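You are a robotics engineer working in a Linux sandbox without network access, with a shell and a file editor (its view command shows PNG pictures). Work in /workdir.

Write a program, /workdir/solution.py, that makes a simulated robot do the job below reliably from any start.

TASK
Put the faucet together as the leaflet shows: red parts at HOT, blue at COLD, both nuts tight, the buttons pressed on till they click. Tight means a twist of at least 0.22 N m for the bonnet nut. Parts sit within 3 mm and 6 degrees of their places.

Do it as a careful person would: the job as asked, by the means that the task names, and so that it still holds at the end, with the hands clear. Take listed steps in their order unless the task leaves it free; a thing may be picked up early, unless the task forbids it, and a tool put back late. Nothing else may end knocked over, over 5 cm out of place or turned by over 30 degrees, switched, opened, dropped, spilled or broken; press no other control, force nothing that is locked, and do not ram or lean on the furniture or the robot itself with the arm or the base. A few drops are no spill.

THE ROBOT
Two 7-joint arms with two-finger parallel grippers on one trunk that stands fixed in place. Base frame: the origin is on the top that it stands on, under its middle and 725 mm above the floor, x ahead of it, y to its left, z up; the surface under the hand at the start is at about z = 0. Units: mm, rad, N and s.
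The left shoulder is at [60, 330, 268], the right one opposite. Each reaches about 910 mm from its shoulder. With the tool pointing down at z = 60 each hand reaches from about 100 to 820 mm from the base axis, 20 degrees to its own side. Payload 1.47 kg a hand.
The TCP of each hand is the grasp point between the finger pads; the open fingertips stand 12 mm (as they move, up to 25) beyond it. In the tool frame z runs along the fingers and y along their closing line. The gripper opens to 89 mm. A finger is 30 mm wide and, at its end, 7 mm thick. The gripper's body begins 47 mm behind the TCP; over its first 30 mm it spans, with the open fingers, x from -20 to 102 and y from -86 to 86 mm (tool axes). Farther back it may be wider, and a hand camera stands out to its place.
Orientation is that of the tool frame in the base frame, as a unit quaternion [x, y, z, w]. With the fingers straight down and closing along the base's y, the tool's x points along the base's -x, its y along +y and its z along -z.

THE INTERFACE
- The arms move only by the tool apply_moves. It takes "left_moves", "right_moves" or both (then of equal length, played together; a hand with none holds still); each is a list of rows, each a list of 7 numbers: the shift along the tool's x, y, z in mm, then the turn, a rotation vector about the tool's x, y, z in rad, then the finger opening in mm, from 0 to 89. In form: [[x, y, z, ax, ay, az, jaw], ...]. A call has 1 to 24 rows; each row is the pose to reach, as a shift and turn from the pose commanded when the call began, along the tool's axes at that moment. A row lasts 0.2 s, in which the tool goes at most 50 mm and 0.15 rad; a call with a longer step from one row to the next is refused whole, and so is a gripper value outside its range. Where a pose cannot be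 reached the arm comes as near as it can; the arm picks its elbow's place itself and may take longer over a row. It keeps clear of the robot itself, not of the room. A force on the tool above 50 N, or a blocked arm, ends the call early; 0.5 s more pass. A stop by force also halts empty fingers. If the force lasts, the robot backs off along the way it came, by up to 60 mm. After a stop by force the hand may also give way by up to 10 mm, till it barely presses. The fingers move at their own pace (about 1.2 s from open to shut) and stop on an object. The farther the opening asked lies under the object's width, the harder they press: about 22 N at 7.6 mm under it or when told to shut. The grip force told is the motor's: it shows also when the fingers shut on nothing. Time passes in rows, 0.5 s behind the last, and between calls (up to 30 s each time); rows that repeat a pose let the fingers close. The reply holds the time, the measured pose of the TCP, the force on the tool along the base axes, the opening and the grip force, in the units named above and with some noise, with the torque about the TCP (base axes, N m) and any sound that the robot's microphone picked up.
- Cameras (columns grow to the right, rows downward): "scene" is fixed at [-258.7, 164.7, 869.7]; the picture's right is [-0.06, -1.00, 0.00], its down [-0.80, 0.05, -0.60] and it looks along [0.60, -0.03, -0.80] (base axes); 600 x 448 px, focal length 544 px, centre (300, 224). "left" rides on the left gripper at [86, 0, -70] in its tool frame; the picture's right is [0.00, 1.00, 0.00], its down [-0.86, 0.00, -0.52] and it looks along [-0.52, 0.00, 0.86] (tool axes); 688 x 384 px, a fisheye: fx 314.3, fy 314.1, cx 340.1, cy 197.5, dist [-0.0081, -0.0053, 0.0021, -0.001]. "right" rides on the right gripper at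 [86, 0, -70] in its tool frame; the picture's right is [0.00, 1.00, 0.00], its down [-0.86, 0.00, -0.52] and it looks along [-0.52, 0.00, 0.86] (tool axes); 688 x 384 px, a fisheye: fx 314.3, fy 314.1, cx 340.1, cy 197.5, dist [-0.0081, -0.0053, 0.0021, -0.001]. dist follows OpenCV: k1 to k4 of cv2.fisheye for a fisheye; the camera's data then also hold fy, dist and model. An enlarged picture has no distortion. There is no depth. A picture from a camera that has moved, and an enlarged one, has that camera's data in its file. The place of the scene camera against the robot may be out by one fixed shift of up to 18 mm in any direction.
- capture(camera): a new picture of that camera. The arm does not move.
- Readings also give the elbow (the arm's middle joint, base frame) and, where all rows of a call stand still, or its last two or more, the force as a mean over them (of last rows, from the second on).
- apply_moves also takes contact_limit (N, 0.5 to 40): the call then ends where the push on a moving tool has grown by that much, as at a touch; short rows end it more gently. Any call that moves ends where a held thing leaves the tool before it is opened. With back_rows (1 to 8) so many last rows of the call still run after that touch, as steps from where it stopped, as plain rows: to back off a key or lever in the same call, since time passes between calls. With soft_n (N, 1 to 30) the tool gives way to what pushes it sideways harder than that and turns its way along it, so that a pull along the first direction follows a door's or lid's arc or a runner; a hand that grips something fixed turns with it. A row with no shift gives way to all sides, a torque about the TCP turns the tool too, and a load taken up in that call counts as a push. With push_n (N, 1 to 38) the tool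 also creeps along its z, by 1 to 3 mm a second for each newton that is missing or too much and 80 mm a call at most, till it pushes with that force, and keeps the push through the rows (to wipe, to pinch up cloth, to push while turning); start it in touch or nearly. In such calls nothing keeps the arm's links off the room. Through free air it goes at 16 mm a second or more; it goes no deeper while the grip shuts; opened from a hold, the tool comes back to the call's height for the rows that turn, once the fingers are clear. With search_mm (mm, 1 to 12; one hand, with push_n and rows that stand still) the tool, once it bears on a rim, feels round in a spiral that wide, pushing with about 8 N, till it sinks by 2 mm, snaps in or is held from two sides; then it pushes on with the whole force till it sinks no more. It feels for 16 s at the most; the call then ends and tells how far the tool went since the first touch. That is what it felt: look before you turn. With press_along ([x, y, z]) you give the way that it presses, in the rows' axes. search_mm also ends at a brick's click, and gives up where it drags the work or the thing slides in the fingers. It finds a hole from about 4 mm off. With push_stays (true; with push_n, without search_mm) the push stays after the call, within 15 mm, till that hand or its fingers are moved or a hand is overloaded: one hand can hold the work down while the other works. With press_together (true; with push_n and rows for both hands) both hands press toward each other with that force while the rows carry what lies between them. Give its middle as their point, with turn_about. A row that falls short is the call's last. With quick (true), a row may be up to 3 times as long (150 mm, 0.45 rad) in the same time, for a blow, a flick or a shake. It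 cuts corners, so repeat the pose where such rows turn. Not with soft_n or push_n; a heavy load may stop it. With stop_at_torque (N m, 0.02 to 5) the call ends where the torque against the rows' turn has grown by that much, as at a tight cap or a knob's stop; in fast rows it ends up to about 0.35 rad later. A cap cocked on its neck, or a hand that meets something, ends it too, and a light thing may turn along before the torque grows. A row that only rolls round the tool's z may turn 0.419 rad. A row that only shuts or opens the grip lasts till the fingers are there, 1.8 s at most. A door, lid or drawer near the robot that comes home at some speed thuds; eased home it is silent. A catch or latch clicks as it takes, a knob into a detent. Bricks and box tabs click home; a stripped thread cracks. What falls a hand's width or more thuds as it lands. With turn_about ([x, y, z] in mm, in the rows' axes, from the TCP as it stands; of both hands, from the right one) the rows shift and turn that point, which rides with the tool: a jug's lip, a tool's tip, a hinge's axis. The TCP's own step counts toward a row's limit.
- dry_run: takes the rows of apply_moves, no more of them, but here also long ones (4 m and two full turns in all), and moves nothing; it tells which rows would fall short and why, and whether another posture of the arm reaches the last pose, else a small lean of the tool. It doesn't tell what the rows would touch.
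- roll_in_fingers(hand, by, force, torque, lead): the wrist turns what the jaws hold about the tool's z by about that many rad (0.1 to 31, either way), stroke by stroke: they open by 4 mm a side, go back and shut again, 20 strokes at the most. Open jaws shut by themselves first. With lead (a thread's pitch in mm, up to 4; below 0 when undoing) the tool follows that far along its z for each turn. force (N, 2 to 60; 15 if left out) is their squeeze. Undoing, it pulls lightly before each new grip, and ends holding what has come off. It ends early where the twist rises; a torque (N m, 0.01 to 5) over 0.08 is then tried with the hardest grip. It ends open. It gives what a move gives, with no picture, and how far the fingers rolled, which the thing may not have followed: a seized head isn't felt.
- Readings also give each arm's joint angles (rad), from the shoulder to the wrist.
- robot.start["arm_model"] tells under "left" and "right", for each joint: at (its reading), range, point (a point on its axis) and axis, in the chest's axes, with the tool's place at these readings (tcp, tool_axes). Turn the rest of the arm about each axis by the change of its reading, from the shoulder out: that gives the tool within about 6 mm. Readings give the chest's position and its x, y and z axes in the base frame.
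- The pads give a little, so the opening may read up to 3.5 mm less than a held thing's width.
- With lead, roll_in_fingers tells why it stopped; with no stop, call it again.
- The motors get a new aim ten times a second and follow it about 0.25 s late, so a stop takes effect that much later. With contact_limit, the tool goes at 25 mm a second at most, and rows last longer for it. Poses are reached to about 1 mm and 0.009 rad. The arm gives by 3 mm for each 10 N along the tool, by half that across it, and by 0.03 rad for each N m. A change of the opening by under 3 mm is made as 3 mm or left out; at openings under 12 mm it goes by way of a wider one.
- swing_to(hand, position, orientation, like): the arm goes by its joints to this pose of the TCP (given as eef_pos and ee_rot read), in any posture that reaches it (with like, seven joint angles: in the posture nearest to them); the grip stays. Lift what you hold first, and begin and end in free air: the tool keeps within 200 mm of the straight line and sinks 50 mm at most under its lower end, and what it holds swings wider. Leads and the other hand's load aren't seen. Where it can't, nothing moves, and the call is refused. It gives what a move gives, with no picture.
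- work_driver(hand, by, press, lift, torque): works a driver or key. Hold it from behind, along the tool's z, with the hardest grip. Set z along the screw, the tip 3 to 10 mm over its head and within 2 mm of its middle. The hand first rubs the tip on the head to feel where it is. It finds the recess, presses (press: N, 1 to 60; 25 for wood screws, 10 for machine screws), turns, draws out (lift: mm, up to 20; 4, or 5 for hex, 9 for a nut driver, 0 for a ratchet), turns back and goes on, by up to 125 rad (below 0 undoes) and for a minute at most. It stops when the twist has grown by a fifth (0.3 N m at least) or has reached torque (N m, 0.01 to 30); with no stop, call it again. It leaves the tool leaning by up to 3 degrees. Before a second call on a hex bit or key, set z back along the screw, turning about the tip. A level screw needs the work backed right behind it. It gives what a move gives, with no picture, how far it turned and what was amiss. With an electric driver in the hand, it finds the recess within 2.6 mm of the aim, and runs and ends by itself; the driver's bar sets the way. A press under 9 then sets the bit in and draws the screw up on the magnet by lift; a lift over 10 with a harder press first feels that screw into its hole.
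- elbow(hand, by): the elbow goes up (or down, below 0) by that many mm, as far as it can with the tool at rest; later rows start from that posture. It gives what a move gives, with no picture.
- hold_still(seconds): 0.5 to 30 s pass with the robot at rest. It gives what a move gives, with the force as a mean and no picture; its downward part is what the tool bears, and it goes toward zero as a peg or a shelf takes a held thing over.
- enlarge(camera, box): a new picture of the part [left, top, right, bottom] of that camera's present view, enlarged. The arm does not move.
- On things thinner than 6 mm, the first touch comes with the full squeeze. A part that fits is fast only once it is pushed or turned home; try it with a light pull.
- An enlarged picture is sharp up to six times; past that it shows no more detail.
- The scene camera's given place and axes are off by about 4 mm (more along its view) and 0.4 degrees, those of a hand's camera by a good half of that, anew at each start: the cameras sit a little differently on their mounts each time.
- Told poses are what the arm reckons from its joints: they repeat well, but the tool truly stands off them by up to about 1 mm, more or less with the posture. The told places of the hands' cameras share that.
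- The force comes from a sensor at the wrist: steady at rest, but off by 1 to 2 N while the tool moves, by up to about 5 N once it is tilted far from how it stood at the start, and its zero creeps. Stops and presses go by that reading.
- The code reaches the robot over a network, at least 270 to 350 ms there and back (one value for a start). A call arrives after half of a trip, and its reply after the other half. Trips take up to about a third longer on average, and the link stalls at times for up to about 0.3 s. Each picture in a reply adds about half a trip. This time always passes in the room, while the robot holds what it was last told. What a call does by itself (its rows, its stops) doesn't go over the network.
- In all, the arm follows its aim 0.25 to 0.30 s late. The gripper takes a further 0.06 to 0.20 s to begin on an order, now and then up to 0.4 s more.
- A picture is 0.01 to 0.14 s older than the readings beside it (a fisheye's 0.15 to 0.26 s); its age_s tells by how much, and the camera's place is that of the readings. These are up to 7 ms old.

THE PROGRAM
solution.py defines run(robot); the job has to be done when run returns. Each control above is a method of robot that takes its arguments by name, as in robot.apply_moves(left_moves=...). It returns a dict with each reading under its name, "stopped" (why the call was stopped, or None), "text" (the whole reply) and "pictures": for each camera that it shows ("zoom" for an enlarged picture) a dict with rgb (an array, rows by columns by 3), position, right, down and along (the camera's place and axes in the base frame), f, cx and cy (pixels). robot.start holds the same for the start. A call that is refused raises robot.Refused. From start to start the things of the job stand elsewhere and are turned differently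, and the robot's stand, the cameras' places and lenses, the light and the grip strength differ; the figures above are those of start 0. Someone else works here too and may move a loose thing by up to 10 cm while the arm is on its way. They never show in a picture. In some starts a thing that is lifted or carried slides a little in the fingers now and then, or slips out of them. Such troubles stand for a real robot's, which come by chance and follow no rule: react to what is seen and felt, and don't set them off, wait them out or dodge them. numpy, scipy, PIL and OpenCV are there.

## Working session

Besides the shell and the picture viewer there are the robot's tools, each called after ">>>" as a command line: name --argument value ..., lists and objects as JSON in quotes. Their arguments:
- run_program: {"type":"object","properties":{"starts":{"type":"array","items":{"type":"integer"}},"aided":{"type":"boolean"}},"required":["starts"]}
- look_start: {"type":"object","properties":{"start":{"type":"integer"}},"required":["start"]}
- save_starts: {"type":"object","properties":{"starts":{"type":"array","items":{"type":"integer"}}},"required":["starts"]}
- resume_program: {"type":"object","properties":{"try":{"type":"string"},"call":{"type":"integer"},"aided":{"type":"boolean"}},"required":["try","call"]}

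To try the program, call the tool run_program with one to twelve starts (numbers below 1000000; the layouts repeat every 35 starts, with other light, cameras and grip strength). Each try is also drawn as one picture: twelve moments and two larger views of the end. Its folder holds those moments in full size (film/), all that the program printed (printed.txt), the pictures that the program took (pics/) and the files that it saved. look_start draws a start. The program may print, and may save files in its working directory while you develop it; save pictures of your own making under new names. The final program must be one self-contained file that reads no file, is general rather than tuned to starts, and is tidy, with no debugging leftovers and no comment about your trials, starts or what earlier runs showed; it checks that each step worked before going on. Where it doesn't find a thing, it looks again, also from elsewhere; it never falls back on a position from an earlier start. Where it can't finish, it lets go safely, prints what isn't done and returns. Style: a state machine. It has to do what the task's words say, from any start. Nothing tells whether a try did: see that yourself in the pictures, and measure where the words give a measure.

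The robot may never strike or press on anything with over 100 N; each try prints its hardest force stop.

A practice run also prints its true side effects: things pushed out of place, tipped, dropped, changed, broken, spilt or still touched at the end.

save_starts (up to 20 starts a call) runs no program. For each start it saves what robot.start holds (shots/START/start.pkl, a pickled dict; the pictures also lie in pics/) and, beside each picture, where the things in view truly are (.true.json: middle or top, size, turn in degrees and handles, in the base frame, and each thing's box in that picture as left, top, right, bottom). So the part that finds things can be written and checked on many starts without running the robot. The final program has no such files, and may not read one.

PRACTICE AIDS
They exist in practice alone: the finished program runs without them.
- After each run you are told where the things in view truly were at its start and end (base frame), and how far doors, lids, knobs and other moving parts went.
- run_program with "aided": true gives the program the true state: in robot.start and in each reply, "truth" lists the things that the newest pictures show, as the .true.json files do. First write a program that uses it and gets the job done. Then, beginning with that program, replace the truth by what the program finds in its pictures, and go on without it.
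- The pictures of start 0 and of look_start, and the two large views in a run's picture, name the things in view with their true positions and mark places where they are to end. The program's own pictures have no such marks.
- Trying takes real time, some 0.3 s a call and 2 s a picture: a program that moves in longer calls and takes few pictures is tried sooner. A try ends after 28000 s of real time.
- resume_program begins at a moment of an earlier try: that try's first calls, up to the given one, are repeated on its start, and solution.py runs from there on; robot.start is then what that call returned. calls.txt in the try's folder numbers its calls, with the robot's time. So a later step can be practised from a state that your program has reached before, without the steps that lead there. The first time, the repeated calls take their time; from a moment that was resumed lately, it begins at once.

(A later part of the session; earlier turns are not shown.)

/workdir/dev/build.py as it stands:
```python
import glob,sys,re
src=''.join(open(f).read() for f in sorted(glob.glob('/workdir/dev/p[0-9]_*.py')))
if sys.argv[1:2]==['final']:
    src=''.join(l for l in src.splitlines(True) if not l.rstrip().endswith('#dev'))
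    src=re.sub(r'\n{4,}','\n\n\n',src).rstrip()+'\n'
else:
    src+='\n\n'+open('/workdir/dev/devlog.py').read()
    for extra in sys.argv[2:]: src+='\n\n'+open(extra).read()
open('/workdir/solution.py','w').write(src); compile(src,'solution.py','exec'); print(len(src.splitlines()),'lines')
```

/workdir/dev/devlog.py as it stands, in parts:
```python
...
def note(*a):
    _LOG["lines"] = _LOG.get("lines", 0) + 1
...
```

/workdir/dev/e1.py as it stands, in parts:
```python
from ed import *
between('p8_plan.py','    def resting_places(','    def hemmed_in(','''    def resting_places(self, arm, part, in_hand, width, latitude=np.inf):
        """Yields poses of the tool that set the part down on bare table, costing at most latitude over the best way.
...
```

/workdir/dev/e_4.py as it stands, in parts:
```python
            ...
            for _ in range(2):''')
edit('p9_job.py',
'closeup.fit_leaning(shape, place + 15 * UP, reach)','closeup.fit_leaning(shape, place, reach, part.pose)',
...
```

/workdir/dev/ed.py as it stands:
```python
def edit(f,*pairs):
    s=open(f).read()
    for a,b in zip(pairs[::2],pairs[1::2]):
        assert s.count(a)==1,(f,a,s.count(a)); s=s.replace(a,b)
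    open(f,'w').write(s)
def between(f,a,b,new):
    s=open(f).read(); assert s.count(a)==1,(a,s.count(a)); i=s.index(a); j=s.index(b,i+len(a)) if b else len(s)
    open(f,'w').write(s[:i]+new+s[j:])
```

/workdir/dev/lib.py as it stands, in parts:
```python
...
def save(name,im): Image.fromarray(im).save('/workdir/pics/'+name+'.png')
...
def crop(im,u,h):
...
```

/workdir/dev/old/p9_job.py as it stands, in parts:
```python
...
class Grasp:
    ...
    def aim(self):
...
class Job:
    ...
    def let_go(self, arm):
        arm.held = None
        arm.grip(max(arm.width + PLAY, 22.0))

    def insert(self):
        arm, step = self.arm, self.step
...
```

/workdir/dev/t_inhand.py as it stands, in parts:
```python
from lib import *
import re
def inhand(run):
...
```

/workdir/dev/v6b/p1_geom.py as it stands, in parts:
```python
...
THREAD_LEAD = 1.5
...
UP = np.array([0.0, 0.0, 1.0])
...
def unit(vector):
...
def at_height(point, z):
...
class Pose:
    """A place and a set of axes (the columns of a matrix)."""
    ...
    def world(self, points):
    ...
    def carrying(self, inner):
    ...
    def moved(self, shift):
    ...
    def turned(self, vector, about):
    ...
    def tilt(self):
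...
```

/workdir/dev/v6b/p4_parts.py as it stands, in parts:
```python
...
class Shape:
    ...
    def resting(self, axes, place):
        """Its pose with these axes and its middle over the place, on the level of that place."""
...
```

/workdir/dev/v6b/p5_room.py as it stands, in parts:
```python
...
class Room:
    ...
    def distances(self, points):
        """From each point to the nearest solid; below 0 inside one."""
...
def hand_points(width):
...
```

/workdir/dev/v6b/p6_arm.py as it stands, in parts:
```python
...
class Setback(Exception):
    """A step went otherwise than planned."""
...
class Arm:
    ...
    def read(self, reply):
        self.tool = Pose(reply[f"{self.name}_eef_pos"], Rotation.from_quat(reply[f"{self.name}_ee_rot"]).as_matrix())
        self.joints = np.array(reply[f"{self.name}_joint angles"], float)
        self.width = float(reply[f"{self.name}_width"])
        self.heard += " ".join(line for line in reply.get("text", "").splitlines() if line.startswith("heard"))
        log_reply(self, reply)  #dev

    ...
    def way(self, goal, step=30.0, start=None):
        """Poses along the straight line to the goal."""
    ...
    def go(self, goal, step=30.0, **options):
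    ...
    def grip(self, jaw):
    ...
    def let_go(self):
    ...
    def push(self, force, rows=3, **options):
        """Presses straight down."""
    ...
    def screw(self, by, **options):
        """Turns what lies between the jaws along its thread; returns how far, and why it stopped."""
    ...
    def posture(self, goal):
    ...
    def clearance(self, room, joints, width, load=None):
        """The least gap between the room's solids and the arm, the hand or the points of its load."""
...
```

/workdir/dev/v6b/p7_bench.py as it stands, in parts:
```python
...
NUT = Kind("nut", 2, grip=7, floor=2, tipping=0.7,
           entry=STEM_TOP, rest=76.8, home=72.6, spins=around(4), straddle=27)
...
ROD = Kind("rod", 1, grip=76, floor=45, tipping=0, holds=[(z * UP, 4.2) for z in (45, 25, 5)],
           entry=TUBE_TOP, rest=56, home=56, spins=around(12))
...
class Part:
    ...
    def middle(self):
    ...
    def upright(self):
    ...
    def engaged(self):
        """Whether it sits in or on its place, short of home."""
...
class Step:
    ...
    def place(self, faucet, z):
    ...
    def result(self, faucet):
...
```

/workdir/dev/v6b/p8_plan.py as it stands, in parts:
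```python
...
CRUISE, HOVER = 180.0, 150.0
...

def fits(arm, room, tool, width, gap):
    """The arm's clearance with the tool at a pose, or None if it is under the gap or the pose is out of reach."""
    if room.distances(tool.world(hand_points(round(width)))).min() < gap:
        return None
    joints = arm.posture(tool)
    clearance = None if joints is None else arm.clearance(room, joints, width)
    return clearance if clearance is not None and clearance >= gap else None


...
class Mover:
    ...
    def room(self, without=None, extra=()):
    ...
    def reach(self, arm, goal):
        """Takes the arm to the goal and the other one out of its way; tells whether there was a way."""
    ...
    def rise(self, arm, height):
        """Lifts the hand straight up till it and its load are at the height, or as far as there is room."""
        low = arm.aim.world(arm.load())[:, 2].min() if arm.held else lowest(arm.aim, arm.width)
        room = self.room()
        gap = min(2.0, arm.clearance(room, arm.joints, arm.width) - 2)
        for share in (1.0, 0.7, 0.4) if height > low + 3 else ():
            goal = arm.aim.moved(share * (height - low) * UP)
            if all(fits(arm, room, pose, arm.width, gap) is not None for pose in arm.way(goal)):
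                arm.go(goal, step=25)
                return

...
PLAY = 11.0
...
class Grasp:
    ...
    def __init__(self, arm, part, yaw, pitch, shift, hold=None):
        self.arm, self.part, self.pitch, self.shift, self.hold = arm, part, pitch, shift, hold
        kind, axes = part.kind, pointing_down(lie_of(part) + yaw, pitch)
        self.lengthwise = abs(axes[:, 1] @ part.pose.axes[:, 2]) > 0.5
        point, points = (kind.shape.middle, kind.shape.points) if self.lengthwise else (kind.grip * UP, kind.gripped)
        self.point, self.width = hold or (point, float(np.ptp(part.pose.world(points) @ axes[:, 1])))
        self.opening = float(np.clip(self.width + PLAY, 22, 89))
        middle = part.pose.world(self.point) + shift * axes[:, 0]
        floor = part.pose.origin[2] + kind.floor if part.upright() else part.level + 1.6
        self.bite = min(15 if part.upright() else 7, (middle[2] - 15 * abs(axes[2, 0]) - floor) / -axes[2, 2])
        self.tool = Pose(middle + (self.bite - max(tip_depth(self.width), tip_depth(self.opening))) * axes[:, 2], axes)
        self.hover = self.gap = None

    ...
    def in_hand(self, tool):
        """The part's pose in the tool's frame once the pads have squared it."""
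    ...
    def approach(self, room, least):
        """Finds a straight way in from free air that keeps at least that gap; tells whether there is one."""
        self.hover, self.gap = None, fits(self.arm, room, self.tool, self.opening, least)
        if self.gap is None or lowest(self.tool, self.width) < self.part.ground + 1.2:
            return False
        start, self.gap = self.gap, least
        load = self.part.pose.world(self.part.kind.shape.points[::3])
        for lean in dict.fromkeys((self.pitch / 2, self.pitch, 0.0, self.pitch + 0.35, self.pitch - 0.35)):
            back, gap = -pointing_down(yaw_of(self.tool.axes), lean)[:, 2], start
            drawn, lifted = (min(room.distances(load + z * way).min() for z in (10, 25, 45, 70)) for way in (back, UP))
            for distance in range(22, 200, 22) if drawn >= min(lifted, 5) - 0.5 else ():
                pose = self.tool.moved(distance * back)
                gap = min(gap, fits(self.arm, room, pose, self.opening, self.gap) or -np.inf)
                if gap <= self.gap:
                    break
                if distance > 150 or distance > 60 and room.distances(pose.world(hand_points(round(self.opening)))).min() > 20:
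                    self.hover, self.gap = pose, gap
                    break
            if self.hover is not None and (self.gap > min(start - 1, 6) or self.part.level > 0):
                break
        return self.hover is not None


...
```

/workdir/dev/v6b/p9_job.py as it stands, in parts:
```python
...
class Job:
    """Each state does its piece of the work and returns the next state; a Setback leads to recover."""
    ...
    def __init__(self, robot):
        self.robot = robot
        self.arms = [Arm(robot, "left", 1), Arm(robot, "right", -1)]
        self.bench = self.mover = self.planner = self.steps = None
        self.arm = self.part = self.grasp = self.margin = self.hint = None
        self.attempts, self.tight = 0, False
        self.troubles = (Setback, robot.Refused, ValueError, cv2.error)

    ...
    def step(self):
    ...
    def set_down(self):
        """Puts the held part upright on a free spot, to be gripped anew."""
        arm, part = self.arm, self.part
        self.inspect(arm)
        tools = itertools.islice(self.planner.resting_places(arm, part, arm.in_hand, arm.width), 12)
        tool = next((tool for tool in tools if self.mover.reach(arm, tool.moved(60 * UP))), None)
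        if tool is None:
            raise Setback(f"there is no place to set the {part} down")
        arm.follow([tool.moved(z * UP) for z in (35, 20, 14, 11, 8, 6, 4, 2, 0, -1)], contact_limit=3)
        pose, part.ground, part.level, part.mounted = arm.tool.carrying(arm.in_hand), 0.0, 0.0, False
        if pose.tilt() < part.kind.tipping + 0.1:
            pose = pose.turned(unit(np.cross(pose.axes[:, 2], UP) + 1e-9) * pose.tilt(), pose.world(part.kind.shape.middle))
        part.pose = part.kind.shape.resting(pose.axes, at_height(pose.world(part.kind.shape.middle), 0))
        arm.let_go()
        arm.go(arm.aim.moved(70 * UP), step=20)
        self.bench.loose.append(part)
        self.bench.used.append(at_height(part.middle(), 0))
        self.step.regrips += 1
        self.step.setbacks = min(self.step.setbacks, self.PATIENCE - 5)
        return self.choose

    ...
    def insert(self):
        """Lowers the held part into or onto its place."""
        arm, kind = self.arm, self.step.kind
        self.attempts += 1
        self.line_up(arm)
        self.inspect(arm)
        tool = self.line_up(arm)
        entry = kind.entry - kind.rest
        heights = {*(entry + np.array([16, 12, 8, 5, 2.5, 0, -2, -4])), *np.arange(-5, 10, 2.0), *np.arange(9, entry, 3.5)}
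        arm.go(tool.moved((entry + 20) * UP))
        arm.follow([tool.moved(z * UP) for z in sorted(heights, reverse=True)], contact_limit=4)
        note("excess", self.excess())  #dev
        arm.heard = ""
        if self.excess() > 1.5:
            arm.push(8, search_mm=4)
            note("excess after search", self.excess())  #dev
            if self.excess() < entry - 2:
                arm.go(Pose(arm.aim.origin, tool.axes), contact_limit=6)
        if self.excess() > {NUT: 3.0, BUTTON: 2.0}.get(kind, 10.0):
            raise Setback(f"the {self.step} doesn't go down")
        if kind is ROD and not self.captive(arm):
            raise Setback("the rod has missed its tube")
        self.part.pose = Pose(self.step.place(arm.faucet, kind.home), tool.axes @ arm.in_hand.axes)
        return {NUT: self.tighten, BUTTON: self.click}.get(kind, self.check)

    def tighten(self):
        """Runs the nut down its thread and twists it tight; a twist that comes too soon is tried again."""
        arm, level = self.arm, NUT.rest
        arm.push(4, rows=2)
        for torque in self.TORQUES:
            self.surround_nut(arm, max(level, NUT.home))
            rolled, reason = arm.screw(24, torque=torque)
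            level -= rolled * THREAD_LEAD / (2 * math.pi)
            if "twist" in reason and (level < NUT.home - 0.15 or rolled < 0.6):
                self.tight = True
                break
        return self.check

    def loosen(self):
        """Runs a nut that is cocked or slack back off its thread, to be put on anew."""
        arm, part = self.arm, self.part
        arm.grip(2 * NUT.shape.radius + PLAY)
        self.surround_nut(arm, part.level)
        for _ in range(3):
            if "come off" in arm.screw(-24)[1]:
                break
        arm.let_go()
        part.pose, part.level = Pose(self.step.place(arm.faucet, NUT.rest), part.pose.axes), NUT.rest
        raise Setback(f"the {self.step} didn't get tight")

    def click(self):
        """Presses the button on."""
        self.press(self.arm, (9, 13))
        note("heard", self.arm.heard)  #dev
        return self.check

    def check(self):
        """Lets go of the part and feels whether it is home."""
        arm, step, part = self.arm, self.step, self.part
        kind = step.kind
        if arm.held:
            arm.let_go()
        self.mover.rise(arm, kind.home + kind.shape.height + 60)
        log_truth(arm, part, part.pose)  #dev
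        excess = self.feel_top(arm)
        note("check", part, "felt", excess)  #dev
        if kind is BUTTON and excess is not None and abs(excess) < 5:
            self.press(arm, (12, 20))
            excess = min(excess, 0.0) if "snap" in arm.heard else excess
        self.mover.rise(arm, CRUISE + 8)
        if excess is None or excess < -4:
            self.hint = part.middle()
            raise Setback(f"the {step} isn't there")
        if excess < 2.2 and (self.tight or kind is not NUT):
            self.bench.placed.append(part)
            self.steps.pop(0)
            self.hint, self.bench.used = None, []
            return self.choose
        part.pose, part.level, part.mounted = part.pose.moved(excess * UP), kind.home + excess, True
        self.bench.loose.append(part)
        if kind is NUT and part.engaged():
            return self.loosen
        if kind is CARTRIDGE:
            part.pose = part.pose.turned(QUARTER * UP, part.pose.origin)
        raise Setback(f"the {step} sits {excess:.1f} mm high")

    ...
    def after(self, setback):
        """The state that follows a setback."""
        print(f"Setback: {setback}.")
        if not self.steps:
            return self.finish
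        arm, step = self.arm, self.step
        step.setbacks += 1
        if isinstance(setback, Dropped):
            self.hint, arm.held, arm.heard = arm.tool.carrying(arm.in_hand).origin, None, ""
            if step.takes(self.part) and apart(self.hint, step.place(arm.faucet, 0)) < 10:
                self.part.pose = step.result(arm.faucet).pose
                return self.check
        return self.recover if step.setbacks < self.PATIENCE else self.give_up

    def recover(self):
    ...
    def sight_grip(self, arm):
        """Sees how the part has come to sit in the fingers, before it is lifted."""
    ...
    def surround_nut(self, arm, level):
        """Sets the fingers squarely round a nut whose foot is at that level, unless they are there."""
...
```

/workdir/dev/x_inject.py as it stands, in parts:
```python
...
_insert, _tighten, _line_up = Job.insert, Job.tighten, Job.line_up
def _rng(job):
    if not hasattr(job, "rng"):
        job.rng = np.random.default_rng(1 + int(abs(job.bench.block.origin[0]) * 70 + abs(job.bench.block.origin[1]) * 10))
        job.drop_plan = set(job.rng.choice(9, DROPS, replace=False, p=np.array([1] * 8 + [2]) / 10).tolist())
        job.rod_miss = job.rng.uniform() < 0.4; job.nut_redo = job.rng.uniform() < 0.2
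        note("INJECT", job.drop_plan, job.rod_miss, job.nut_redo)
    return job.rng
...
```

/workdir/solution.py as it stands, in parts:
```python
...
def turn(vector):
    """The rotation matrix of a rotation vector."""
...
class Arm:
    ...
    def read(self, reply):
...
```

```bash
cd /workdir/dev; cat > e_5.py <<'EOF'
from ed import *
edit('p6_arm.py',
 '''        self.width = float(reply[f"{self.name}_width"])\n''', '''        self.width = float(np.clip(reply[f"{self.name}_width"], 0, 89))\n''')
edit('p8_plan.py',
 '''def fits(arm, room, tool, width, gap):
    """The arm's clearance with the tool at a pose, or None if it is under the gap or the pose is out of reach."""
    if room.distances(tool.world(hand_points(round(width)))).min() < gap:
''','''def hand_gap(room, tool, width):
    return room.distances(tool.world(hand_points(round(width)))).min()


def fits(arm, room, tool, width, gap):
    """The arm's clearance with the tool at a pose, or None if it is under the gap or the pose is out of reach."""
    if hand_gap(room, tool, width) < gap:
''',
 '''        """Lifts the hand straight up till it and its load are at the height, or as far as there is room."""
''','''        """Lifts the hand straight up till it and its load are at the height, or as far as there is room.

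        If the arm stands near the end of a joint's range, only the hand's room counts."""
''',
 '''        room = self.room()
        gap = min(2.0, arm.clearance(room, arm.joints, arm.width) - 2)
        for share in (1.0, 0.7, 0.4) if height > low + 3 else ():
            goal = arm.aim.moved(share * (height - low) * UP)
            if all(fits(arm, room, pose, arm.width, gap) is not None for pose in arm.way(goal)):
''','''        room, strained = self.room(), arm.posture(arm.aim) is None
        gap = min(2.0, arm.clearance(room, arm.joints, arm.width) - 2)
        for share in (1.0, 0.7, 0.4) if height > low + 3 else ():
            goal = arm.aim.moved(share * (height - low) * UP)
            if all(hand_gap(room, pose, arm.width) >= gap if strained else fits(arm, room, pose, arm.width, gap) is not None
                   for pose in arm.way(goal)):
''',
 '''if distance > 150 or distance > 60 and room.distances(pose.world(hand_points(round(self.opening)))).min() > 20:''',
 '''if distance > 150 or distance > 60 and hand_gap(room, pose, self.opening) > 20:''',
 '''        self.bite = min(15 if part.upright() else 7, (middle[2] - 15 * abs(axes[2, 0]) - floor) / -axes[2, 2])
''','''        depth = (middle[2] - 15 * abs(axes[2, 0]) - floor) / -axes[2, 2]
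        self.bite = min(15 if part.upright() or kind is ROD else 7, depth)
''')
edit('p9_job.py',
 '''        self.arm = self.part = self.grasp = self.margin = self.hint = None
        self.attempts, self.tight = 0, False
''','''        self.arm = self.part = self.grasp = self.margin = self.hint = self.resume = None
        self.attempts, self.turned, self.tight = 0, False, False
''',
 '''        self.attempts, self.tight = 0, False
        self.sight_grip(arm)''','''        self.attempts, self.turned, self.tight = 0, False, False
        self.sight_grip(arm)''',
 '''        pose, part.ground, part.level, part.mounted = arm.tool.carrying(arm.in_hand), 0.0, 0.0, False
        if pose.tilt() < part.kind.tipping + 0.1:
            pose = pose.turned(unit(np.cross(pose.axes[:, 2], UP) + 1e-9) * pose.tilt(), pose.world(part.kind.shape.middle))
        part.pose = part.kind.shape.resting(pose.axes, at_height(pose.world(part.kind.shape.middle), 0))
''','''        part.pose = part.kind.shape.settled(arm.tool.carrying(arm.in_hand))
        part.ground, part.level, part.mounted = 0.0, 0.0, False
''',
 '''        self.part.pose = Pose(self.step.place(arm.faucet, kind.home), tool.axes @ arm.in_hand.axes)
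''','''        self.part.pose, self.part.level = tool.carrying(arm.in_hand), kind.rest
        self.resume = self.check
''')
between('p9_job.py','    def tighten(self):','    def click(self):','''    def tighten(self):
        """Runs the nut down its thread and twists it tight; a twist that comes too soon is tried again."""
        arm, level = self.arm, self.part.level
        self.resume, self.turned, self.tight = self.check, True, False
        if arm.jaw == 0:
            arm.push(4, rows=2)
        for torque in self.TORQUES:
            self.surround_nut(arm, max(level, NUT.home))
            rolled, reason = arm.screw(24, torque=torque)
            level -= rolled * THREAD_LEAD / (2 * math.pi)
            if "twist" in reason and (level < NUT.home - 0.15 or rolled < 0.6):
                self.tight = True
                break
        return self.check

    def loosen(self):
        """Runs a nut that has stuck on the way back off its thread, to be started anew."""
        arm, self.resume = self.arm, self.check
        self.surround_nut(arm, self.part.level)
        if any("come off" in arm.screw(-24)[1] for _ in range(2)):
            arm.grip(0)
        self.part.level = NUT.rest
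        return self.tighten

''')
edit('p9_job.py',
 '''        self.mover.rise(arm, CRUISE + 8)
        if excess is None or excess < -4:
            self.hint = part.middle()
            raise Setback(f"the {step} isn't there")
        if excess < 2.2 and (self.tight or kind is not NUT):
''','''        self.mover.rise(arm, CRUISE + 8)
        self.resume, self.hint = None, step.place(arm.faucet, 0)
        if excess is None or excess < -4:
            raise Setback(f"the {step} isn't there")
        home = excess < 2.2
        part.level = kind.home + excess * (not home)
        part.pose = Pose(step.place(arm.faucet, part.level), part.pose.axes)
        if home and (self.tight or kind is not NUT):
''',
 '''        part.pose, part.level, part.mounted = part.pose.moved(excess * UP), kind.home + excess, True
        self.bench.loose.append(part)
        if kind is NUT and part.engaged():
            return self.loosen
''','''        part.mounted = True
        if kind is NUT and part.engaged():
            self.resume = self.loosen if self.turned and not home else self.tighten
            raise Setback(f"the {step} isn't tight")
        self.bench.loose.append(part)
''',
 '''                self.part.pose = step.result(arm.faucet).pose
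                return self.check
        return self.recover if step.setbacks < self.PATIENCE else self.give_up
''','''                self.part.pose, self.resume = step.result(arm.faucet).pose, self.check
        return self.give_up if step.setbacks >= self.PATIENCE else self.resume or self.recover
''',
 '''        """The state that follows a setback."""
''','''        """The state that follows a setback; work on a part that is at its place is taken up where resume says."""
''',
 '''            if arm.held:
                arm.let_go()
            arm.go(centred, step=4, contact_limit=6)
''','''            arm.held = None
            arm.grip(2 * NUT.shape.radius + PLAY)
            arm.go(centred, step=4, contact_limit=6)
''')
EOF
python3 e_5.py; sed -n 25,50p p4_parts.py
```

```text
class Shape:
    """Convex pieces as (colour, points), and flat faces as (colour, points, 1 or -1 for the side that shows).

    Rests are the ways in which it can lie, as (tilt, turn about its own axis); period is the
    turn after which it looks the same, 0 if it is round."""

    def __init__(self, pieces, faces=(), rests=(), period=0.0):
        self.pieces, self.faces, self.period = pieces, faces, period
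        self.rests = [(0.0, 0.0)] + [tuple(np.radians(rest)) for rest in rests]
        self.points = np.vstack([points for _, points in pieces])
        self.height = self.points[:, 2].max()
        self.radius = np.hypot(self.points[:, 0], self.points[:, 1]).max()
        self.middle = self.height / 2 * UP
        self.size = np.linalg.norm(self.points - self.middle, axis=1).max()
        self.colours = {colour for colour, _ in pieces}

    def resting(self, axes, place):
        """Its pose with these axes and its middle over the place, on the level of that place."""
        offset = axes @ self.middle
        return Pose(place - at_height(offset, (self.points @ axes[2]).min()), axes)


ROD_NECK = 62.0
KNOB = ("metal", lathe((2.1, ROD_NECK), (6.8, 66.5), (6.9, 76.5), (4.6, 80)))
SHAPES = {
    "cartridge": Shape(
```

```bash
cd /workdir/dev; cat > e_6.py <<'EOF'
from ed import *
edit('p4_parts.py','''        return Pose(place - at_height(offset, (self.points @ axes[2]).min()), axes)
''','''        return Pose(place - at_height(offset, (self.points @ axes[2]).min()), axes)

    def settled(self, pose):
        """The pose that it falls into when it is let go on the table."""
        fall = min((pose.tilt() - tilt for tilt, _ in self.rests), key=abs)
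        axes = turn(fall * unit(np.cross(pose.axes[:, 2], UP) + 1e-9)) @ pose.axes
        return self.resting(axes, at_height(pose.world(self.middle), 0))
''')
edit('p9_job.py','''        arm, step, part = self.arm, self.step, self.part
        kind = step.kind
''','''        arm, step, part = self.arm, self.step, self.part
        kind, self.resume = step.kind, self.check
''')
EOF
python3 e_6.py; cat x_inject.py | tail -6; python3 build.py dev x_inject.py; cd ..; python3 -c "
import ast;ast.parse(open('solution.py').read())"; cd dev; python3 summ.py '019_*' | cut -c1-200 | sed -n '150,240p'; timeout 300 python3 t_inhand.py '019_*' | tail -30
```

```text
    return tool
def tighten(self):
    r = _tighten(self)
    if self.nut_redo: self.nut_redo = self.tight = False; note("INJECTED SLACK")
    return r
Job.insert, Job.line_up, Job.tighten = insert, line_up, tighten
2398 lines
   783.3 insert rod at the middle | carried [-0.91  0.19  0.  ] [0. 0. 0.]
   felt 0.00 -0.20 0.06 0.06 -0.21 -0.32 -0.30 0.10 0.40 | turned ["turned None | ['fingers rolled: 16.93']", ': 2.321', "turned None | ['fingers rolled: 17.279']", ': 1.902']
== 019_start120  860.4 
   118.2 insert red cartridge at HOT | stopped (left hand): the held thing left the tool; the commanded pose is now the measured one
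   120.1 insert red cartridge at HOT | SETBACK the red cartridge left the fingers
   503.4 insert handle at HOT | steady 0.51 [2.26 0.16 0.  ]
   503.4 insert handle at HOT | carried [ 0.   -0.04  3.89] [-0.    0.   -0.26]
   593.1 insert red button at HOT | SETBACK injected drop of the red button
   624.6 set_down red button at HOT | off 19.6 TRUTH expected [482.73 191.76 148.11] yaw -41.0 [('red index button', [471.0, 202.0, 160.0], -40.0, 91)]
   624.6 set_down red button at HOT | carried [-14.11   0.04  13.43] [  0.   -47.58   0.  ]
   692.2 insert red button at HOT | carried [-0.43  0.23  0.  ] [ -0.2    0.   179.11]
   735.3 insert blue button at COLD | SETBACK the hand has no room at the blue button at COLD
   738.3 set_down blue button at COLD | carried [-0.32 -0.06 -0.  ] [  -0.3   -0.  -107. ]
   765.1 insert blue button at COLD | carried [-0.54  0.22 -0.  ] [ 0.  -0.   2.1]
   822.9 insert rod at the middle | SETBACK the rod has missed its tube
   felt -0.30 0.00 -0.14 -0.24 -0.32 -0.31 -0.30 -0.30 0.20 | turned [': 18.64', "turned None | ['fingers rolled: 19.024']", ': 0.017']
== 019_start121 1070.3 
   14.8 stranger [231.83 372.17  40.  ] 3330.88
   14.8 stranger [231.8  365.91  40.  ] 3005.02
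   140.4 insert red cartridge at HOT | ['heard: thud']
   141.8 insert red cartridge at HOT | SETBACK injected drop of the red cartridge
   168.2 set_down red cartridge at HOT | steady 0.49 [-0.94 -0.11  0.  ]
   168.2 set_down red cartridge at HOT | off 2.7 TRUTH expected [276.86 -76.7   69.2 ] yaw 55.1 [('red cartridge', [275.0, -76.0, 71.0], 51.0, 112)]
   168.2 set_down red cartridge at HOT | carried [-0.14 -0.05 -1.9 ] [-0.   20.84 -0.  ]
   200.3 pick red cartridge at HOT | gripped 0.43 [-0.02  0.77  0.  ]
   204.1 set_down red cartridge at HOT | steady 0.43 [ 0.64  0.67 -0.  ]
   204.1 set_down red cartridge at HOT | carried [-0.28  0.53 -5.21] [-0.   11.43 -0.  ]
   250.7 insert red cartridge at HOT | excess 16.50
   257.7 insert red cartridge at HOT | excess after search -0.39
   297.2 insert blue cartridge at COLD | excess 2.40
   303.6 insert blue cartridge at COLD | excess after search 2.72
   673.2 insert handle at HOT | excess 27.20
   677.5 insert handle at HOT | excess after search 0.40
   711.6 pick handle at COLD | stopped in row 8 (right hand): the held thing left the tool; the commanded pose is now the measured one ['heard: thud']
   713.5 pick handle at COLD | SETBACK the handle left the fingers
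   745.2 pick handle at COLD | gripped 0.44 [1.63 0.14 0.  ]
   749.2 set_down handle at COLD | steady 0.42 [ 1.93 -0.04  0.  ]
   835.8 insert handle at COLD | ['heard: thud']
   837.9 insert handle at COLD | SETBACK injected drop of the handle
   872.7 insert handle at COLD | excess 27.01
   876.5 insert handle at COLD | excess after search 0.31
   914.8 insert red button at HOT | carried [-0.09 -0.07  0.  ] [-0.    0.    0.94]
   921.5 insert red button at HOT | excess 1.60
   924.4 insert red button at HOT | excess after search -2.10
   1005.7 insert rod at the middle | carried [1.08 0.25 0.  ] [0. 0. 0.]
   1019.8 insert rod at the middle | SETBACK the rod has missed its tube
   1048.1 insert rod at the middle | excess after search -1.89
   felt 0.90 1.50 0.57 1.34 0.59 0.88 0.80 1.10 1.40 | turned ["turned None | ['fingers rolled: 17.802']", ': 3.211', "turned None | ['fingers rolled: 17.279']", ': 6.283']
== 019_start122  977.0 
   78.7 calib res 0.83 4
   97.5 pick red cartridge at HOT | stopped in row 5 (right hand): the held thing left the tool; the commanded pose is now the measured one
   99.3 pick red cartridge at HOT | SETBACK the red cartridge left the fingers
   136.0 pick red cartridge at HOT | gripped 0.61 [-0.84 -0.07 -0.  ]
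   139.7 set_down red cartridge at HOT | steady 0.59 [0.17 0.01 0.  ]
   216.1 insert blue cartridge at COLD | SETBACK injected drop of the blue cartridge
   241.3 pick blue cartridge at COLD | gripped 0.52 [ 1.13 -0.13  0.  ]
   245.2 set_down blue cartridge at COLD | steady 0.53 [ 1.25 -0.17 -0.  ]
   271.9 pick blue cartridge at COLD | gripped 0.64 [ 0.57 -0.14 -0.  ]
   275.6 set_down blue cartridge at COLD | steady 0.62 [ 0.29 -0.04 -0.  ]
   661.0 insert handle at COLD | carried [1.15 0.87 0.  ] [-0.   -0.    0.19]
   705.7 insert red button at HOT | SETBACK injected drop of the red button
   841.1 insert red button at HOT | carried [-1.05 -0.33  0.  ] [-0.   -0.   -0.39]
   943.7 insert rod at the middle | SETBACK the rod has missed its tube
   felt 0.20 0.20 0.26 -0.54 -1.11 -0.91 -1.10 -1.10 0.50 | turned [' 18.797', "turned None | ['fingers rolled: 19.024']", ': 0.017']
== 019_start123  804.6 
   154.6 insert blue cartridge at COLD | ['heard: thud, thud']
   156.0 insert blue cartridge at COLD | SETBACK injected drop of the blue cartridge
   182.2 pick blue cartridge at COLD | gripped 0.26 [-1.29  0.32 -0.  ]
   185.8 set_down blue cartridge at COLD | steady 0.25 [-1.28  0.36 -0.  ]
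   231.7 insert blue cartridge at COLD | excess 21.37
   250.6 insert blue cartridge at COLD | excess after search -0.61
   579.0 insert handle at COLD | ['heard: thud']
   581.0 insert handle at COLD | SETBACK injected drop of the handle
   692.5 insert red button at HOT | carried [-0.55  0.08 -0.  ] [   0.34   -0.   -179.42]
   741.3 insert blue button at COLD | excess 1.80
   743.3 insert blue button at COLD | excess after search -1.20
   felt -0.40 -0.50 -0.23 -0.13 -0.62 -0.41 -0.40 -0.60 0.10 | turned [' 18.675', ' 19.024']
019_start112  left  n 7 mean [ 0.45  0.07 -0.06] sd [0.66 0.27 0.61] cal [-0.12 -0.4   1.64] [ 0.31 -0.12  0.04]
019_start112  right n 3 mean [-0.6 -0.  -0.1] sd [0.65 0.11 0.85] cal [ 0.53  0.2  -1.32] [ 1.31  0.47 -0.04]
019_start113  left  n 3 mean [ 0.14  0.25 -0.59] sd [0.69 0.1  0.47] cal [1.52 1.81 0.17] [-0.01  0.55 -0.26]
019_start114  left  n 4 mean [0.16 0.36 0.2 ] sd [0.71 0.2  0.24] cal [-4.72  2.08  2.26] [ 0.01  1.96 -0.28]
019_start114  right n 5 mean [-0.19  0.26  0.4 ] sd [0.38 0.28 0.54] cal [-2.8   1.79  5.13] [-0.38 -0.68 -0.28]
019_start115  right n 3 mean [-0.3  -0.11  0.35] sd [0.14 0.19 0.18] cal [-3.41  1.41  6.09] [-1.07  3.   -0.23]
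019_start116  left  n 9 mean [-0.59  0.18  0.11] sd [0.89 0.35 0.67] cal [ 1.33 -0.59  1.47] [ 3.82 -0.47  0.12]
019_start118  left  n 4 mean [-0.43 -0.41  0.45] sd [0.58 0.35 0.37] cal [ 1.59  1.43 -4.69] [-1.08  1.94 -0.19]
019_start118  right n 4 mean [-0.49 -0.06  0.35] sd [0.5  0.45 0.34] cal [-0.22 -0.36 -2.81] [0.54 0.89 0.08]
019_start119  right n 9 mean [-0.02  0.3   0.45] sd [0.45 0.4  0.13] cal [-2.58  0.57  3.41] [ 0.23  0.95 -0.09]
019_start120  left  n 7 mean [ 0.15 -0.1   0.05] sd [0.58 0.55 0.24] cal [ 1.15  0.42 -2.12] [ 0.21 -1.74 -0.03]
019_start120  right n 4 mean [-0.43  0.74  0.13] sd [0.61 0.24 0.24] cal [-0.33 -1.17 -0.97] [1.07 1.43 0.21]
019_start121  right n10 mean [-0.19  0.22 -0.07] sd [0.83 0.36 0.89] cal [ 2.19  1.48 -1.42] [-0.98  1.39 -0.2 ]
019_start122  left  n 5 mean [ 0.15 -0.36  0.2 ] sd [0.34 0.44 0.26] cal [ 1.79 -1.4  -0.15] [-1.51  1.54  0.2 ]
019_start122  right n 5 mean [ 0.65 -0.75 -0.55] sd [0.86 0.58 0.6 ] cal [-2.17  0.42  6.96] [-0.91  1.25 -0.07]
019_start123  left  n 9 mean [ 0.26 -0.13 -0.15] sd [0.41 0.38 0.53] cal [ 0.82 -0.24 -0.01] [ 1.08 -0.15  0.02]
```

```bash
cd /workdir/dev; python3 - <<'EOF'
from ed import *
between('x_inject.py','def tighten(self):','Job.insert, Job.line_up','''def tighten(self):
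    if self.nut_redo and self.rng.uniform() < 0.6:
        self.nut_redo = False; note("INJECTED STUCK")
        self.resume, self.turned, self.tight = self.check, True, True
        self.arm.push(4, rows=2); self.arm.screw(float(self.rng.uniform(1, 6)))
        return self.check
    r = _tighten(self)
    if self.nut_redo: self.nut_redo = self.tight = False; note("INJECTED SLACK")
    return r
''')
edit('x_inject.py','job.nut_redo = job.rng.uniform() < 0.2','job.nut_redo = job.rng.uniform() < 0.9')
EOF
python3 build.py dev x_inject.py
```

```text
2403 lines
```

>>> run_program --starts '[112,113,115,117,118,124]' --aided true

```text
start 112: the program ran to its end; ended at 997 s after 451 calls; force stops 0; side effects: none; picture: runs/020_start112/film.png
truly, at the start (base frame, mm): red cartridge middle [231.0, 123.0, 34.0], turned -41.0 degrees; cross handle middle [230.0, -88.0, 12.0], turned 161.0 degrees; blue cartridge middle [383.0, -109.0, 34.0], turned 88.0 degrees; cross handle middle [288.0, -324.0, 12.0], turned -13.0 degrees; pop-up rod middle [530.0, 219.0, 45.0], turned -126.0 degrees; bonnet nut middle [128.0, 43.0, 7.0], turned 6.0 degrees; red index button middle [230.0, -203.0, 6.0], turned 113.0 degrees; bonnet nut middle [64.0, 82.0, 7.0], turned -41.0 degrees; blue index button middle [204.0, 6.0, 6.0], turned 1.0 degrees; drilled block middle [505.0, 237.0, 20.0], turned -126.0 degrees; leaflet middle [661.0, -62.0, 133.0], turned -128.0 degrees
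truly, at the end (base frame, mm): red cartridge middle [411.0, 85.0, 91.0], turned -135.0 degrees; cross handle middle [411.0, 85.0, 108.0], turned -45.0 degrees; blue cartridge middle [339.0, 13.0, 91.0], turned 45.0 degrees; cross handle middle [339.0, 13.0, 108.0], turned -45.0 degrees; pop-up rod middle [387.0, 37.0, 96.0], turned 123.0 degrees; bonnet nut middle [411.0, 85.0, 79.0], turned 33.0 degrees; red index button middle [411.0, 85.0, 126.0], turned -136.0 degrees; bonnet nut middle [339.0, 13.0, 79.0], turned 104.0 degrees; blue index button middle [339.0, 13.0, 126.0], turned -134.0 degrees; chrome polish bottle middle [247.0, -530.0, 85.0], turned -135.0 degrees
Setback: injected drop of the red cartridge.
Setback: the red cartridge needs another grip.
Setback: the nut at HOT isn't tight.
Setback: injected drop of the rod.
Setback: the hand didn't get down to the rod.
Setback: the hand didn't get down to the rod.
Setback: the rod needs another grip.
Setback: the hand didn't get down to the rod.
The faucet is put together.

start 113: the program crashed; ended at 2000 s after 1089 calls; force stops 0; side effects: none; picture: runs/020_start113/film.png
truly, at the start (base frame, mm): red cartridge middle [419.0, 410.0, 34.0], turned -144.0 degrees; cross handle middle [385.0, 288.0, 12.0], turned 103.0 degrees; blue cartridge middle [654.0, 426.0, 34.0], turned 154.0 degrees; cross handle middle [209.0, -169.0, 12.0], turned 134.0 degrees; pop-up rod middle [626.0, 257.0, 45.0], turned -130.0 degrees; bonnet nut middle [327.0, 165.0, 7.0], turned 11.0 degrees; red index button middle [374.0, -35.0, 6.0], turned 130.0 degrees; bonnet nut middle [290.0, 14.0, 7.0], turned 106.0 degrees; blue index button middle [248.0, -62.0, 6.0], turned 74.0 degrees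; leaflet middle [675.0, 3.0, 133.0], turned -139.0 degrees; drilled block middle [603.0, 277.0, 20.0], turned -130.0 degrees
truly, at the end (base frame, mm): red cartridge middle [482.0, 156.0, 91.0], turned -136.0 degrees; cross handle middle [409.0, 84.0, 108.0], turned -135.0 degrees; blue cartridge middle [410.0, 84.0, 91.0], turned -136.0 degrees; cross handle middle [482.0, 156.0, 108.0], turned -135.0 degrees; pop-up rod middle [450.0, 119.0, 61.0], turned -175.0 degrees; bonnet nut middle [409.0, 84.0, 79.0], turned -94.0 degrees; red index button middle [482.0, 156.0, 126.0], turned -134.0 degrees; bonnet nut middle [482.0, 156.0, 79.0], turned 126.0 degrees; blue index button middle [410.0, 84.0, 126.0], turned -135.0 degrees; chrome polish bottle middle [318.0, -460.0, 85.0], turned -135.0 degrees
Setback: the nut at HOT isn't tight.
Setback: injected drop of the handle.
Setback: injected drop of the rod.
Setback: the rod is no longer where it was.
Setback: the rod lies otherwise than it seemed.
Setback: there is no way to grip the rod.
Setback: the fingers didn't close on the rod.
Setback: the rod left the fingers.
Setback: the rod at the middle isn't there.
Setback: the part for the rod at the middle isn't in sight.
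watchdog

start 115: the program ran to its end; ended at 236 s after 138 calls; force stops 0; side effects: none; picture: runs/020_start115/film.png
truly, at the start (base frame, mm): red cartridge middle [205.0, -259.0, 34.0], turned 104.0 degrees; cross handle middle [524.0, -82.0, 12.0], turned 152.0 degrees; blue cartridge middle [318.0, -52.0, 34.0], turned 80.0 degrees; cross handle middle [295.0, -308.0, 12.0], turned 54.0 degrees; pop-up rod middle [209.0, 30.0, 45.0], turned -66.0 degrees; bonnet nut middle [502.0, -318.0, 7.0], turned -161.0 degrees; red index button middle [582.0, -198.0, 6.0], turned -33.0 degrees; bonnet nut middle [608.0, -398.0, 7.0], turned -85.0 degrees; blue index button middle [680.0, -385.0, 6.0], turned 137.0 degrees; leaflet middle [615.0, 49.0, 133.0], turned -48.0 degrees; drilled block middle [181.0, 18.0, 20.0], turned -66.0 degrees
truly, at the end (base frame, mm): red cartridge middle [348.0, -249.0, 13.0], turned 56.0 degrees; cross handle middle [524.0, -82.0, 12.0], turned 152.0 degrees; blue cartridge middle [318.0, -52.0, 34.0], turned 80.0 degrees; cross handle middle [295.0, -308.0, 12.0], turned 54.0 degrees; pop-up rod middle [209.0, 30.0, 45.0], turned -66.0 degrees; bonnet nut middle [502.0, -318.0, 7.0], turned -161.0 degrees; red index button middle [582.0, -198.0, 6.0], turned -33.0 degrees; bonnet nut middle [608.0, -398.0, 7.0], turned -85.0 degrees; blue index button middle [680.0, -385.0, 6.0], turned 137.0 degrees
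Setback: injected drop of the red cartridge.
Setback: there is no way to grip the red cartridge.
Setback: there is no way to grip the red cartridge.
Setback: there is no way to grip the red cartridge.
Setback: there is no way to grip the red cartridge.
Setback: there is no way to grip the red cartridge.
Setback: there is no way to grip the red cartridge.
Setback: there is no way to grip the red cartridge.
Setback: there is no way to grip the red cartridge.
Setback: there is no way to grip the red cartridge.
Setback: there is no way to grip the red cartridge.
Setback: there is no way to grip the red cartridge.
Setback: there is no way to grip the red cartridge.
Setback: there is no way to grip the red cartridge.
Not done: red cartridge at HOT, blue cartridge at COLD, nut at HOT, nut at COLD, handle at HOT, handle at COLD, red button at HOT, blue button at COLD, rod at the middle

start 117: the program crashed; ended at 1886 s after 1050 calls; force stops 0; side effects: none; picture: runs/020_start117/film.png
truly, at the start (base frame, mm): red cartridge middle [192.0, 6.0, 34.0], turned 22.0 degrees; cross handle middle [469.0, 150.0, 12.0], turned 34.0 degrees; blue cartridge middle [331.0, -92.0, 34.0], turned -57.0 degrees; cross handle middle [803.0, -42.0, 12.0], turned 132.0 degrees; pop-up rod middle [184.0, -76.0, 45.0], turned -14.0 degrees; bonnet nut middle [560.0, -266.0, 7.0], turned 18.0 degrees; red index button middle [576.0, 56.0, 6.0], turned -17.0 degrees; bonnet nut middle [660.0, -180.0, 7.0], turned 83.0 degrees; blue index button middle [717.0, 194.0, 6.0], turned -91.0 degrees; leaflet middle [402.0, 330.0, 133.0], turned -1.0 degrees; drilled block middle [177.0, -105.0, 20.0], turned -14.0 degrees
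truly, at the end (base frame, mm): red cartridge middle [349.0, 30.0, 91.0], turned 180.0 degrees; cross handle middle [349.0, 30.0, 108.0], turned 0.0 degrees; cross handle middle [450.0, 30.0, 108.0], turned 90.0 degrees; pop-up rod middle [372.0, 5.0, 59.0], turned -68.0 degrees; bonnet nut middle [349.0, 30.0, 79.0], turned 156.0 degrees; red index button middle [349.0, 30.0, 126.0], turned 1.0 degrees; bonnet nut middle [451.0, 30.0, 79.0], turned 53.0 degrees; blue index button middle [451.0, 29.0, 126.0], turned 0.0 degrees; leaflet middle [402.0, 330.0, 133.0], turned -1.0 degrees; drilled block middle [177.0, -105.0, 20.0], turned -14.0 degrees
Setback: injected drop of the red cartridge.
Setback: the red cartridge at HOT isn't there.
Setback: the fingers didn't close on the nut.
Setback: the nut at HOT isn't tight.
Setback: injected drop of the rod.
Setback: the rod is no longer where it was.
Setback: there is no way to grip the rod.
Setback: there is no way to grip the rod.
Setback: the part for the rod at the middle isn't in sight.
Setback: there is no way to grip the rod.
Setback: there is no way to grip the rod.
Setback: there is no way to grip the rod.
Setback: there is no way to grip the rod.
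watchdog

start 118: the program ran to its end; ended at 902 s after 382 calls; force stops 0; side effects: none; picture: runs/020_start118/film.png
truly, at the start (base frame, mm): red cartridge middle [205.0, 123.0, 34.0], turned 137.0 degrees; cross handle middle [330.0, -201.0, 12.0], turned 11.0 degrees; blue cartridge middle [237.0, 177.0, 34.0], turned -15.0 degrees; cross handle middle [101.0, -87.0, 12.0], turned -96.0 degrees; pop-up rod middle [574.0, 217.0, 45.0], turned -108.0 degrees; bonnet nut middle [158.0, 37.0, 7.0], turned -103.0 degrees; red index button middle [274.0, -71.0, 6.0], turned 151.0 degrees; bonnet nut middle [88.0, 122.0, 7.0], turned 172.0 degrees; blue index button middle [241.0, -95.0, 6.0], turned 25.0 degrees; leaflet middle [616.0, -78.0, 133.0], turned -131.0 degrees; drilled block middle [545.0, 226.0, 20.0], turned -108.0 degrees
truly, at the end (base frame, mm): red cartridge middle [411.0, 85.0, 91.0], turned -136.0 degrees; cross handle middle [411.0, 85.0, 108.0], turned 135.0 degrees; blue cartridge middle [339.0, 13.0, 91.0], turned 45.0 degrees; cross handle middle [339.0, 14.0, 108.0], turned -45.0 degrees; pop-up rod middle [388.0, 37.0, 96.0], turned 119.0 degrees; bonnet nut middle [339.0, 13.0, 79.0], turned 106.0 degrees; red index button middle [411.0, 85.0, 126.0], turned -134.0 degrees; bonnet nut middle [411.0, 85.0, 79.0], turned 109.0 degrees; blue index button middle [339.0, 13.0, 126.0], turned -137.0 degrees; chrome polish bottle middle [247.0, -530.0, 85.0], turned -135.0 degrees
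Setback: injected drop of the nut.
Setback: the nut at HOT isn't tight.
Setback: injected drop of the rod.
The faucet is put together.

start 124: the program ran to its end; ended at 1080 s after 458 calls; force stops 0; side effects: none; picture: runs/020_start124/film.png
truly, at the start (base frame, mm): red cartridge middle [575.0, 194.0, 34.0], turned -76.0 degrees; cross handle middle [382.0, -69.0, 12.0], turned -3.0 degrees; blue cartridge middle [226.0, -19.0, 34.0], turned -35.0 degrees; cross handle middle [179.0, -153.0, 12.0], turned 143.0 degrees; pop-up rod middle [504.0, 228.0, 45.0], turned -132.0 degrees; bonnet nut middle [239.0, 180.0, 7.0], turned -146.0 degrees; red index button middle [236.0, -116.0, 6.0], turned -175.0 degrees; bonnet nut middle [101.0, -7.0, 7.0], turned 81.0 degrees; blue index button middle [302.0, -165.0, 6.0], turned -121.0 degrees; leaflet middle [605.0, -89.0, 133.0], turned -138.0 degrees; drilled block middle [481.0, 248.0, 20.0], turned -132.0 degrees
truly, at the end (base frame, mm): red cartridge middle [410.0, 85.0, 91.0], turned -135.0 degrees; cross handle middle [339.0, 13.0, 108.0], turned -135.0 degrees; blue cartridge middle [339.0, 13.0, 91.0], turned -135.0 degrees; cross handle middle [410.0, 85.0, 108.0], turned -41.0 degrees; pop-up rod middle [388.0, 37.0, 96.0], turned -168.0 degrees; bonnet nut middle [411.0, 85.0, 79.0], turned -60.0 degrees; red index button middle [410.0, 85.0, 126.0], turned -135.0 degrees; bonnet nut middle [339.0, 13.0, 79.0], turned -74.0 degrees; blue index button middle [339.0, 13.0, 126.0], turned -135.0 degrees; chrome polish bottle middle [247.0, -530.0, 85.0], turned -135.0 degrees
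Setback: the nut at HOT isn't tight.
Setback: the handle needs another grip.
Setback: injected drop of the handle.
Setback: the handle lies otherwise than it seemed.
Setback: injected drop of the rod.
Setback: the rod has missed its tube.
The faucet is put together.
```

```bash
cd /workdir; f(){ sed 's/\["\(right\|left\) joints.*//' | cut -c1-200; }; grep -A40 "injected drop of the red" runs/020_start115/log.txt | grep -v " swing \|STATE\| move \|->" | f | head -30; python3 - <<'EOF'
from PIL import Image
ims=[Image.open(f'/workdir/runs/020_start{k}/film.png').crop((0,600,1280,1000)) for k in (113,115,117)]
S=Image.new('RGB',(1280,1200))
for i,m in enumerate(ims): S.paste(m,(0,400*i))
S.save('/workdir/pics/f.png')
EOF
```

```text
 120.8 SETBACK injected drop of the red cartridge
 128.8 zoom 25 right [ 347.47 -248.94   10.  ]
 128.8 locate red cartridge [[ 348.1 -249.1   11.9] tilt 97 yaw 56.8 sup 0.99 fill 0.76 alone 1.00]
 128.8 locate red button [[ 348.4 -249.     9.4] tilt 90 yaw 145.9 sup 0.61 fill 0.84 alone 0.59]
 128.8   leaning [[ 343.6 -248.7   23.3] tilt 93 yaw 145.4 sup 0.72 fill 0.74 alone 0.61] 13.82
 128.8 found red cartridge [ 348.07 -249.08   11.93] 97
 128.8 zoom 26 right [ 574.82 -198.75   10.  ]
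 128.8 locate red cartridge [[ 564.1 -199.5   15.7] tilt 81 yaw 99.0 sup 0.14 fill -0.09 alone 0.89]
 128.8 locate red button [[ 582.1 -198.2    6.1] tilt 0 yaw 0.0 sup 1.00 fill 0.86 alone 1.00]
 128.8 letter red 0.90 58.00
 128.8 found red button [ 582.14 -198.2     6.15] 0
 128.8 zoom 27 right [182.5  -41.06  34.  ]
 128.8 locate nut [[162.3 -58.   43.3] tilt 90 yaw 23.7 sup 0.60 fill -0.34 alone 0.91]
 128.8 zoom 28 right [222.57 -27.75  34.  ]
 128.8 locate nut [[221.7   5.   43.3] tilt 90 yaw 37.3 sup 0.20 fill 0.30 alone 1.00]
 128.8   leaning [[221.4  -4.6  57.2] tilt 86 yaw 37.9 sup 0.24 fill 0.30 alone 1.00] 37.41
 128.8 zoom 29 right [-155.82 -280.62   10.  ]
 128.8 locate handle [[-123.5 -294.4   28. ] tilt 90 yaw -148.7 sup 0.05 fill 0.82 alone -0.19]
 128.8   leaning [[-126.1 -290.7   25. ] tilt 116 yaw 140.4 sup 0.18 fill 0.87 alone -0.01] -0.78
 128.8 locate nut [[-149.1 -298.8    7.1] tilt 0 yaw 0.0 sup 0.07 fill -0.41 alone 1.00]
 128.8 grasp ('right', 'red button', array([ 582.14, -198.2 ,   27.08]), array([-2.,  0.]), 0, 32.5, 4.0, 5)
 128.8 grasp None
 128.8 grasp None
 128.8 grasp None
 128.8 SETBACK there is no way to grip the red cartridge
 141.3 zoom 30 right [ 575.56 -200.5    10.  ]
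```

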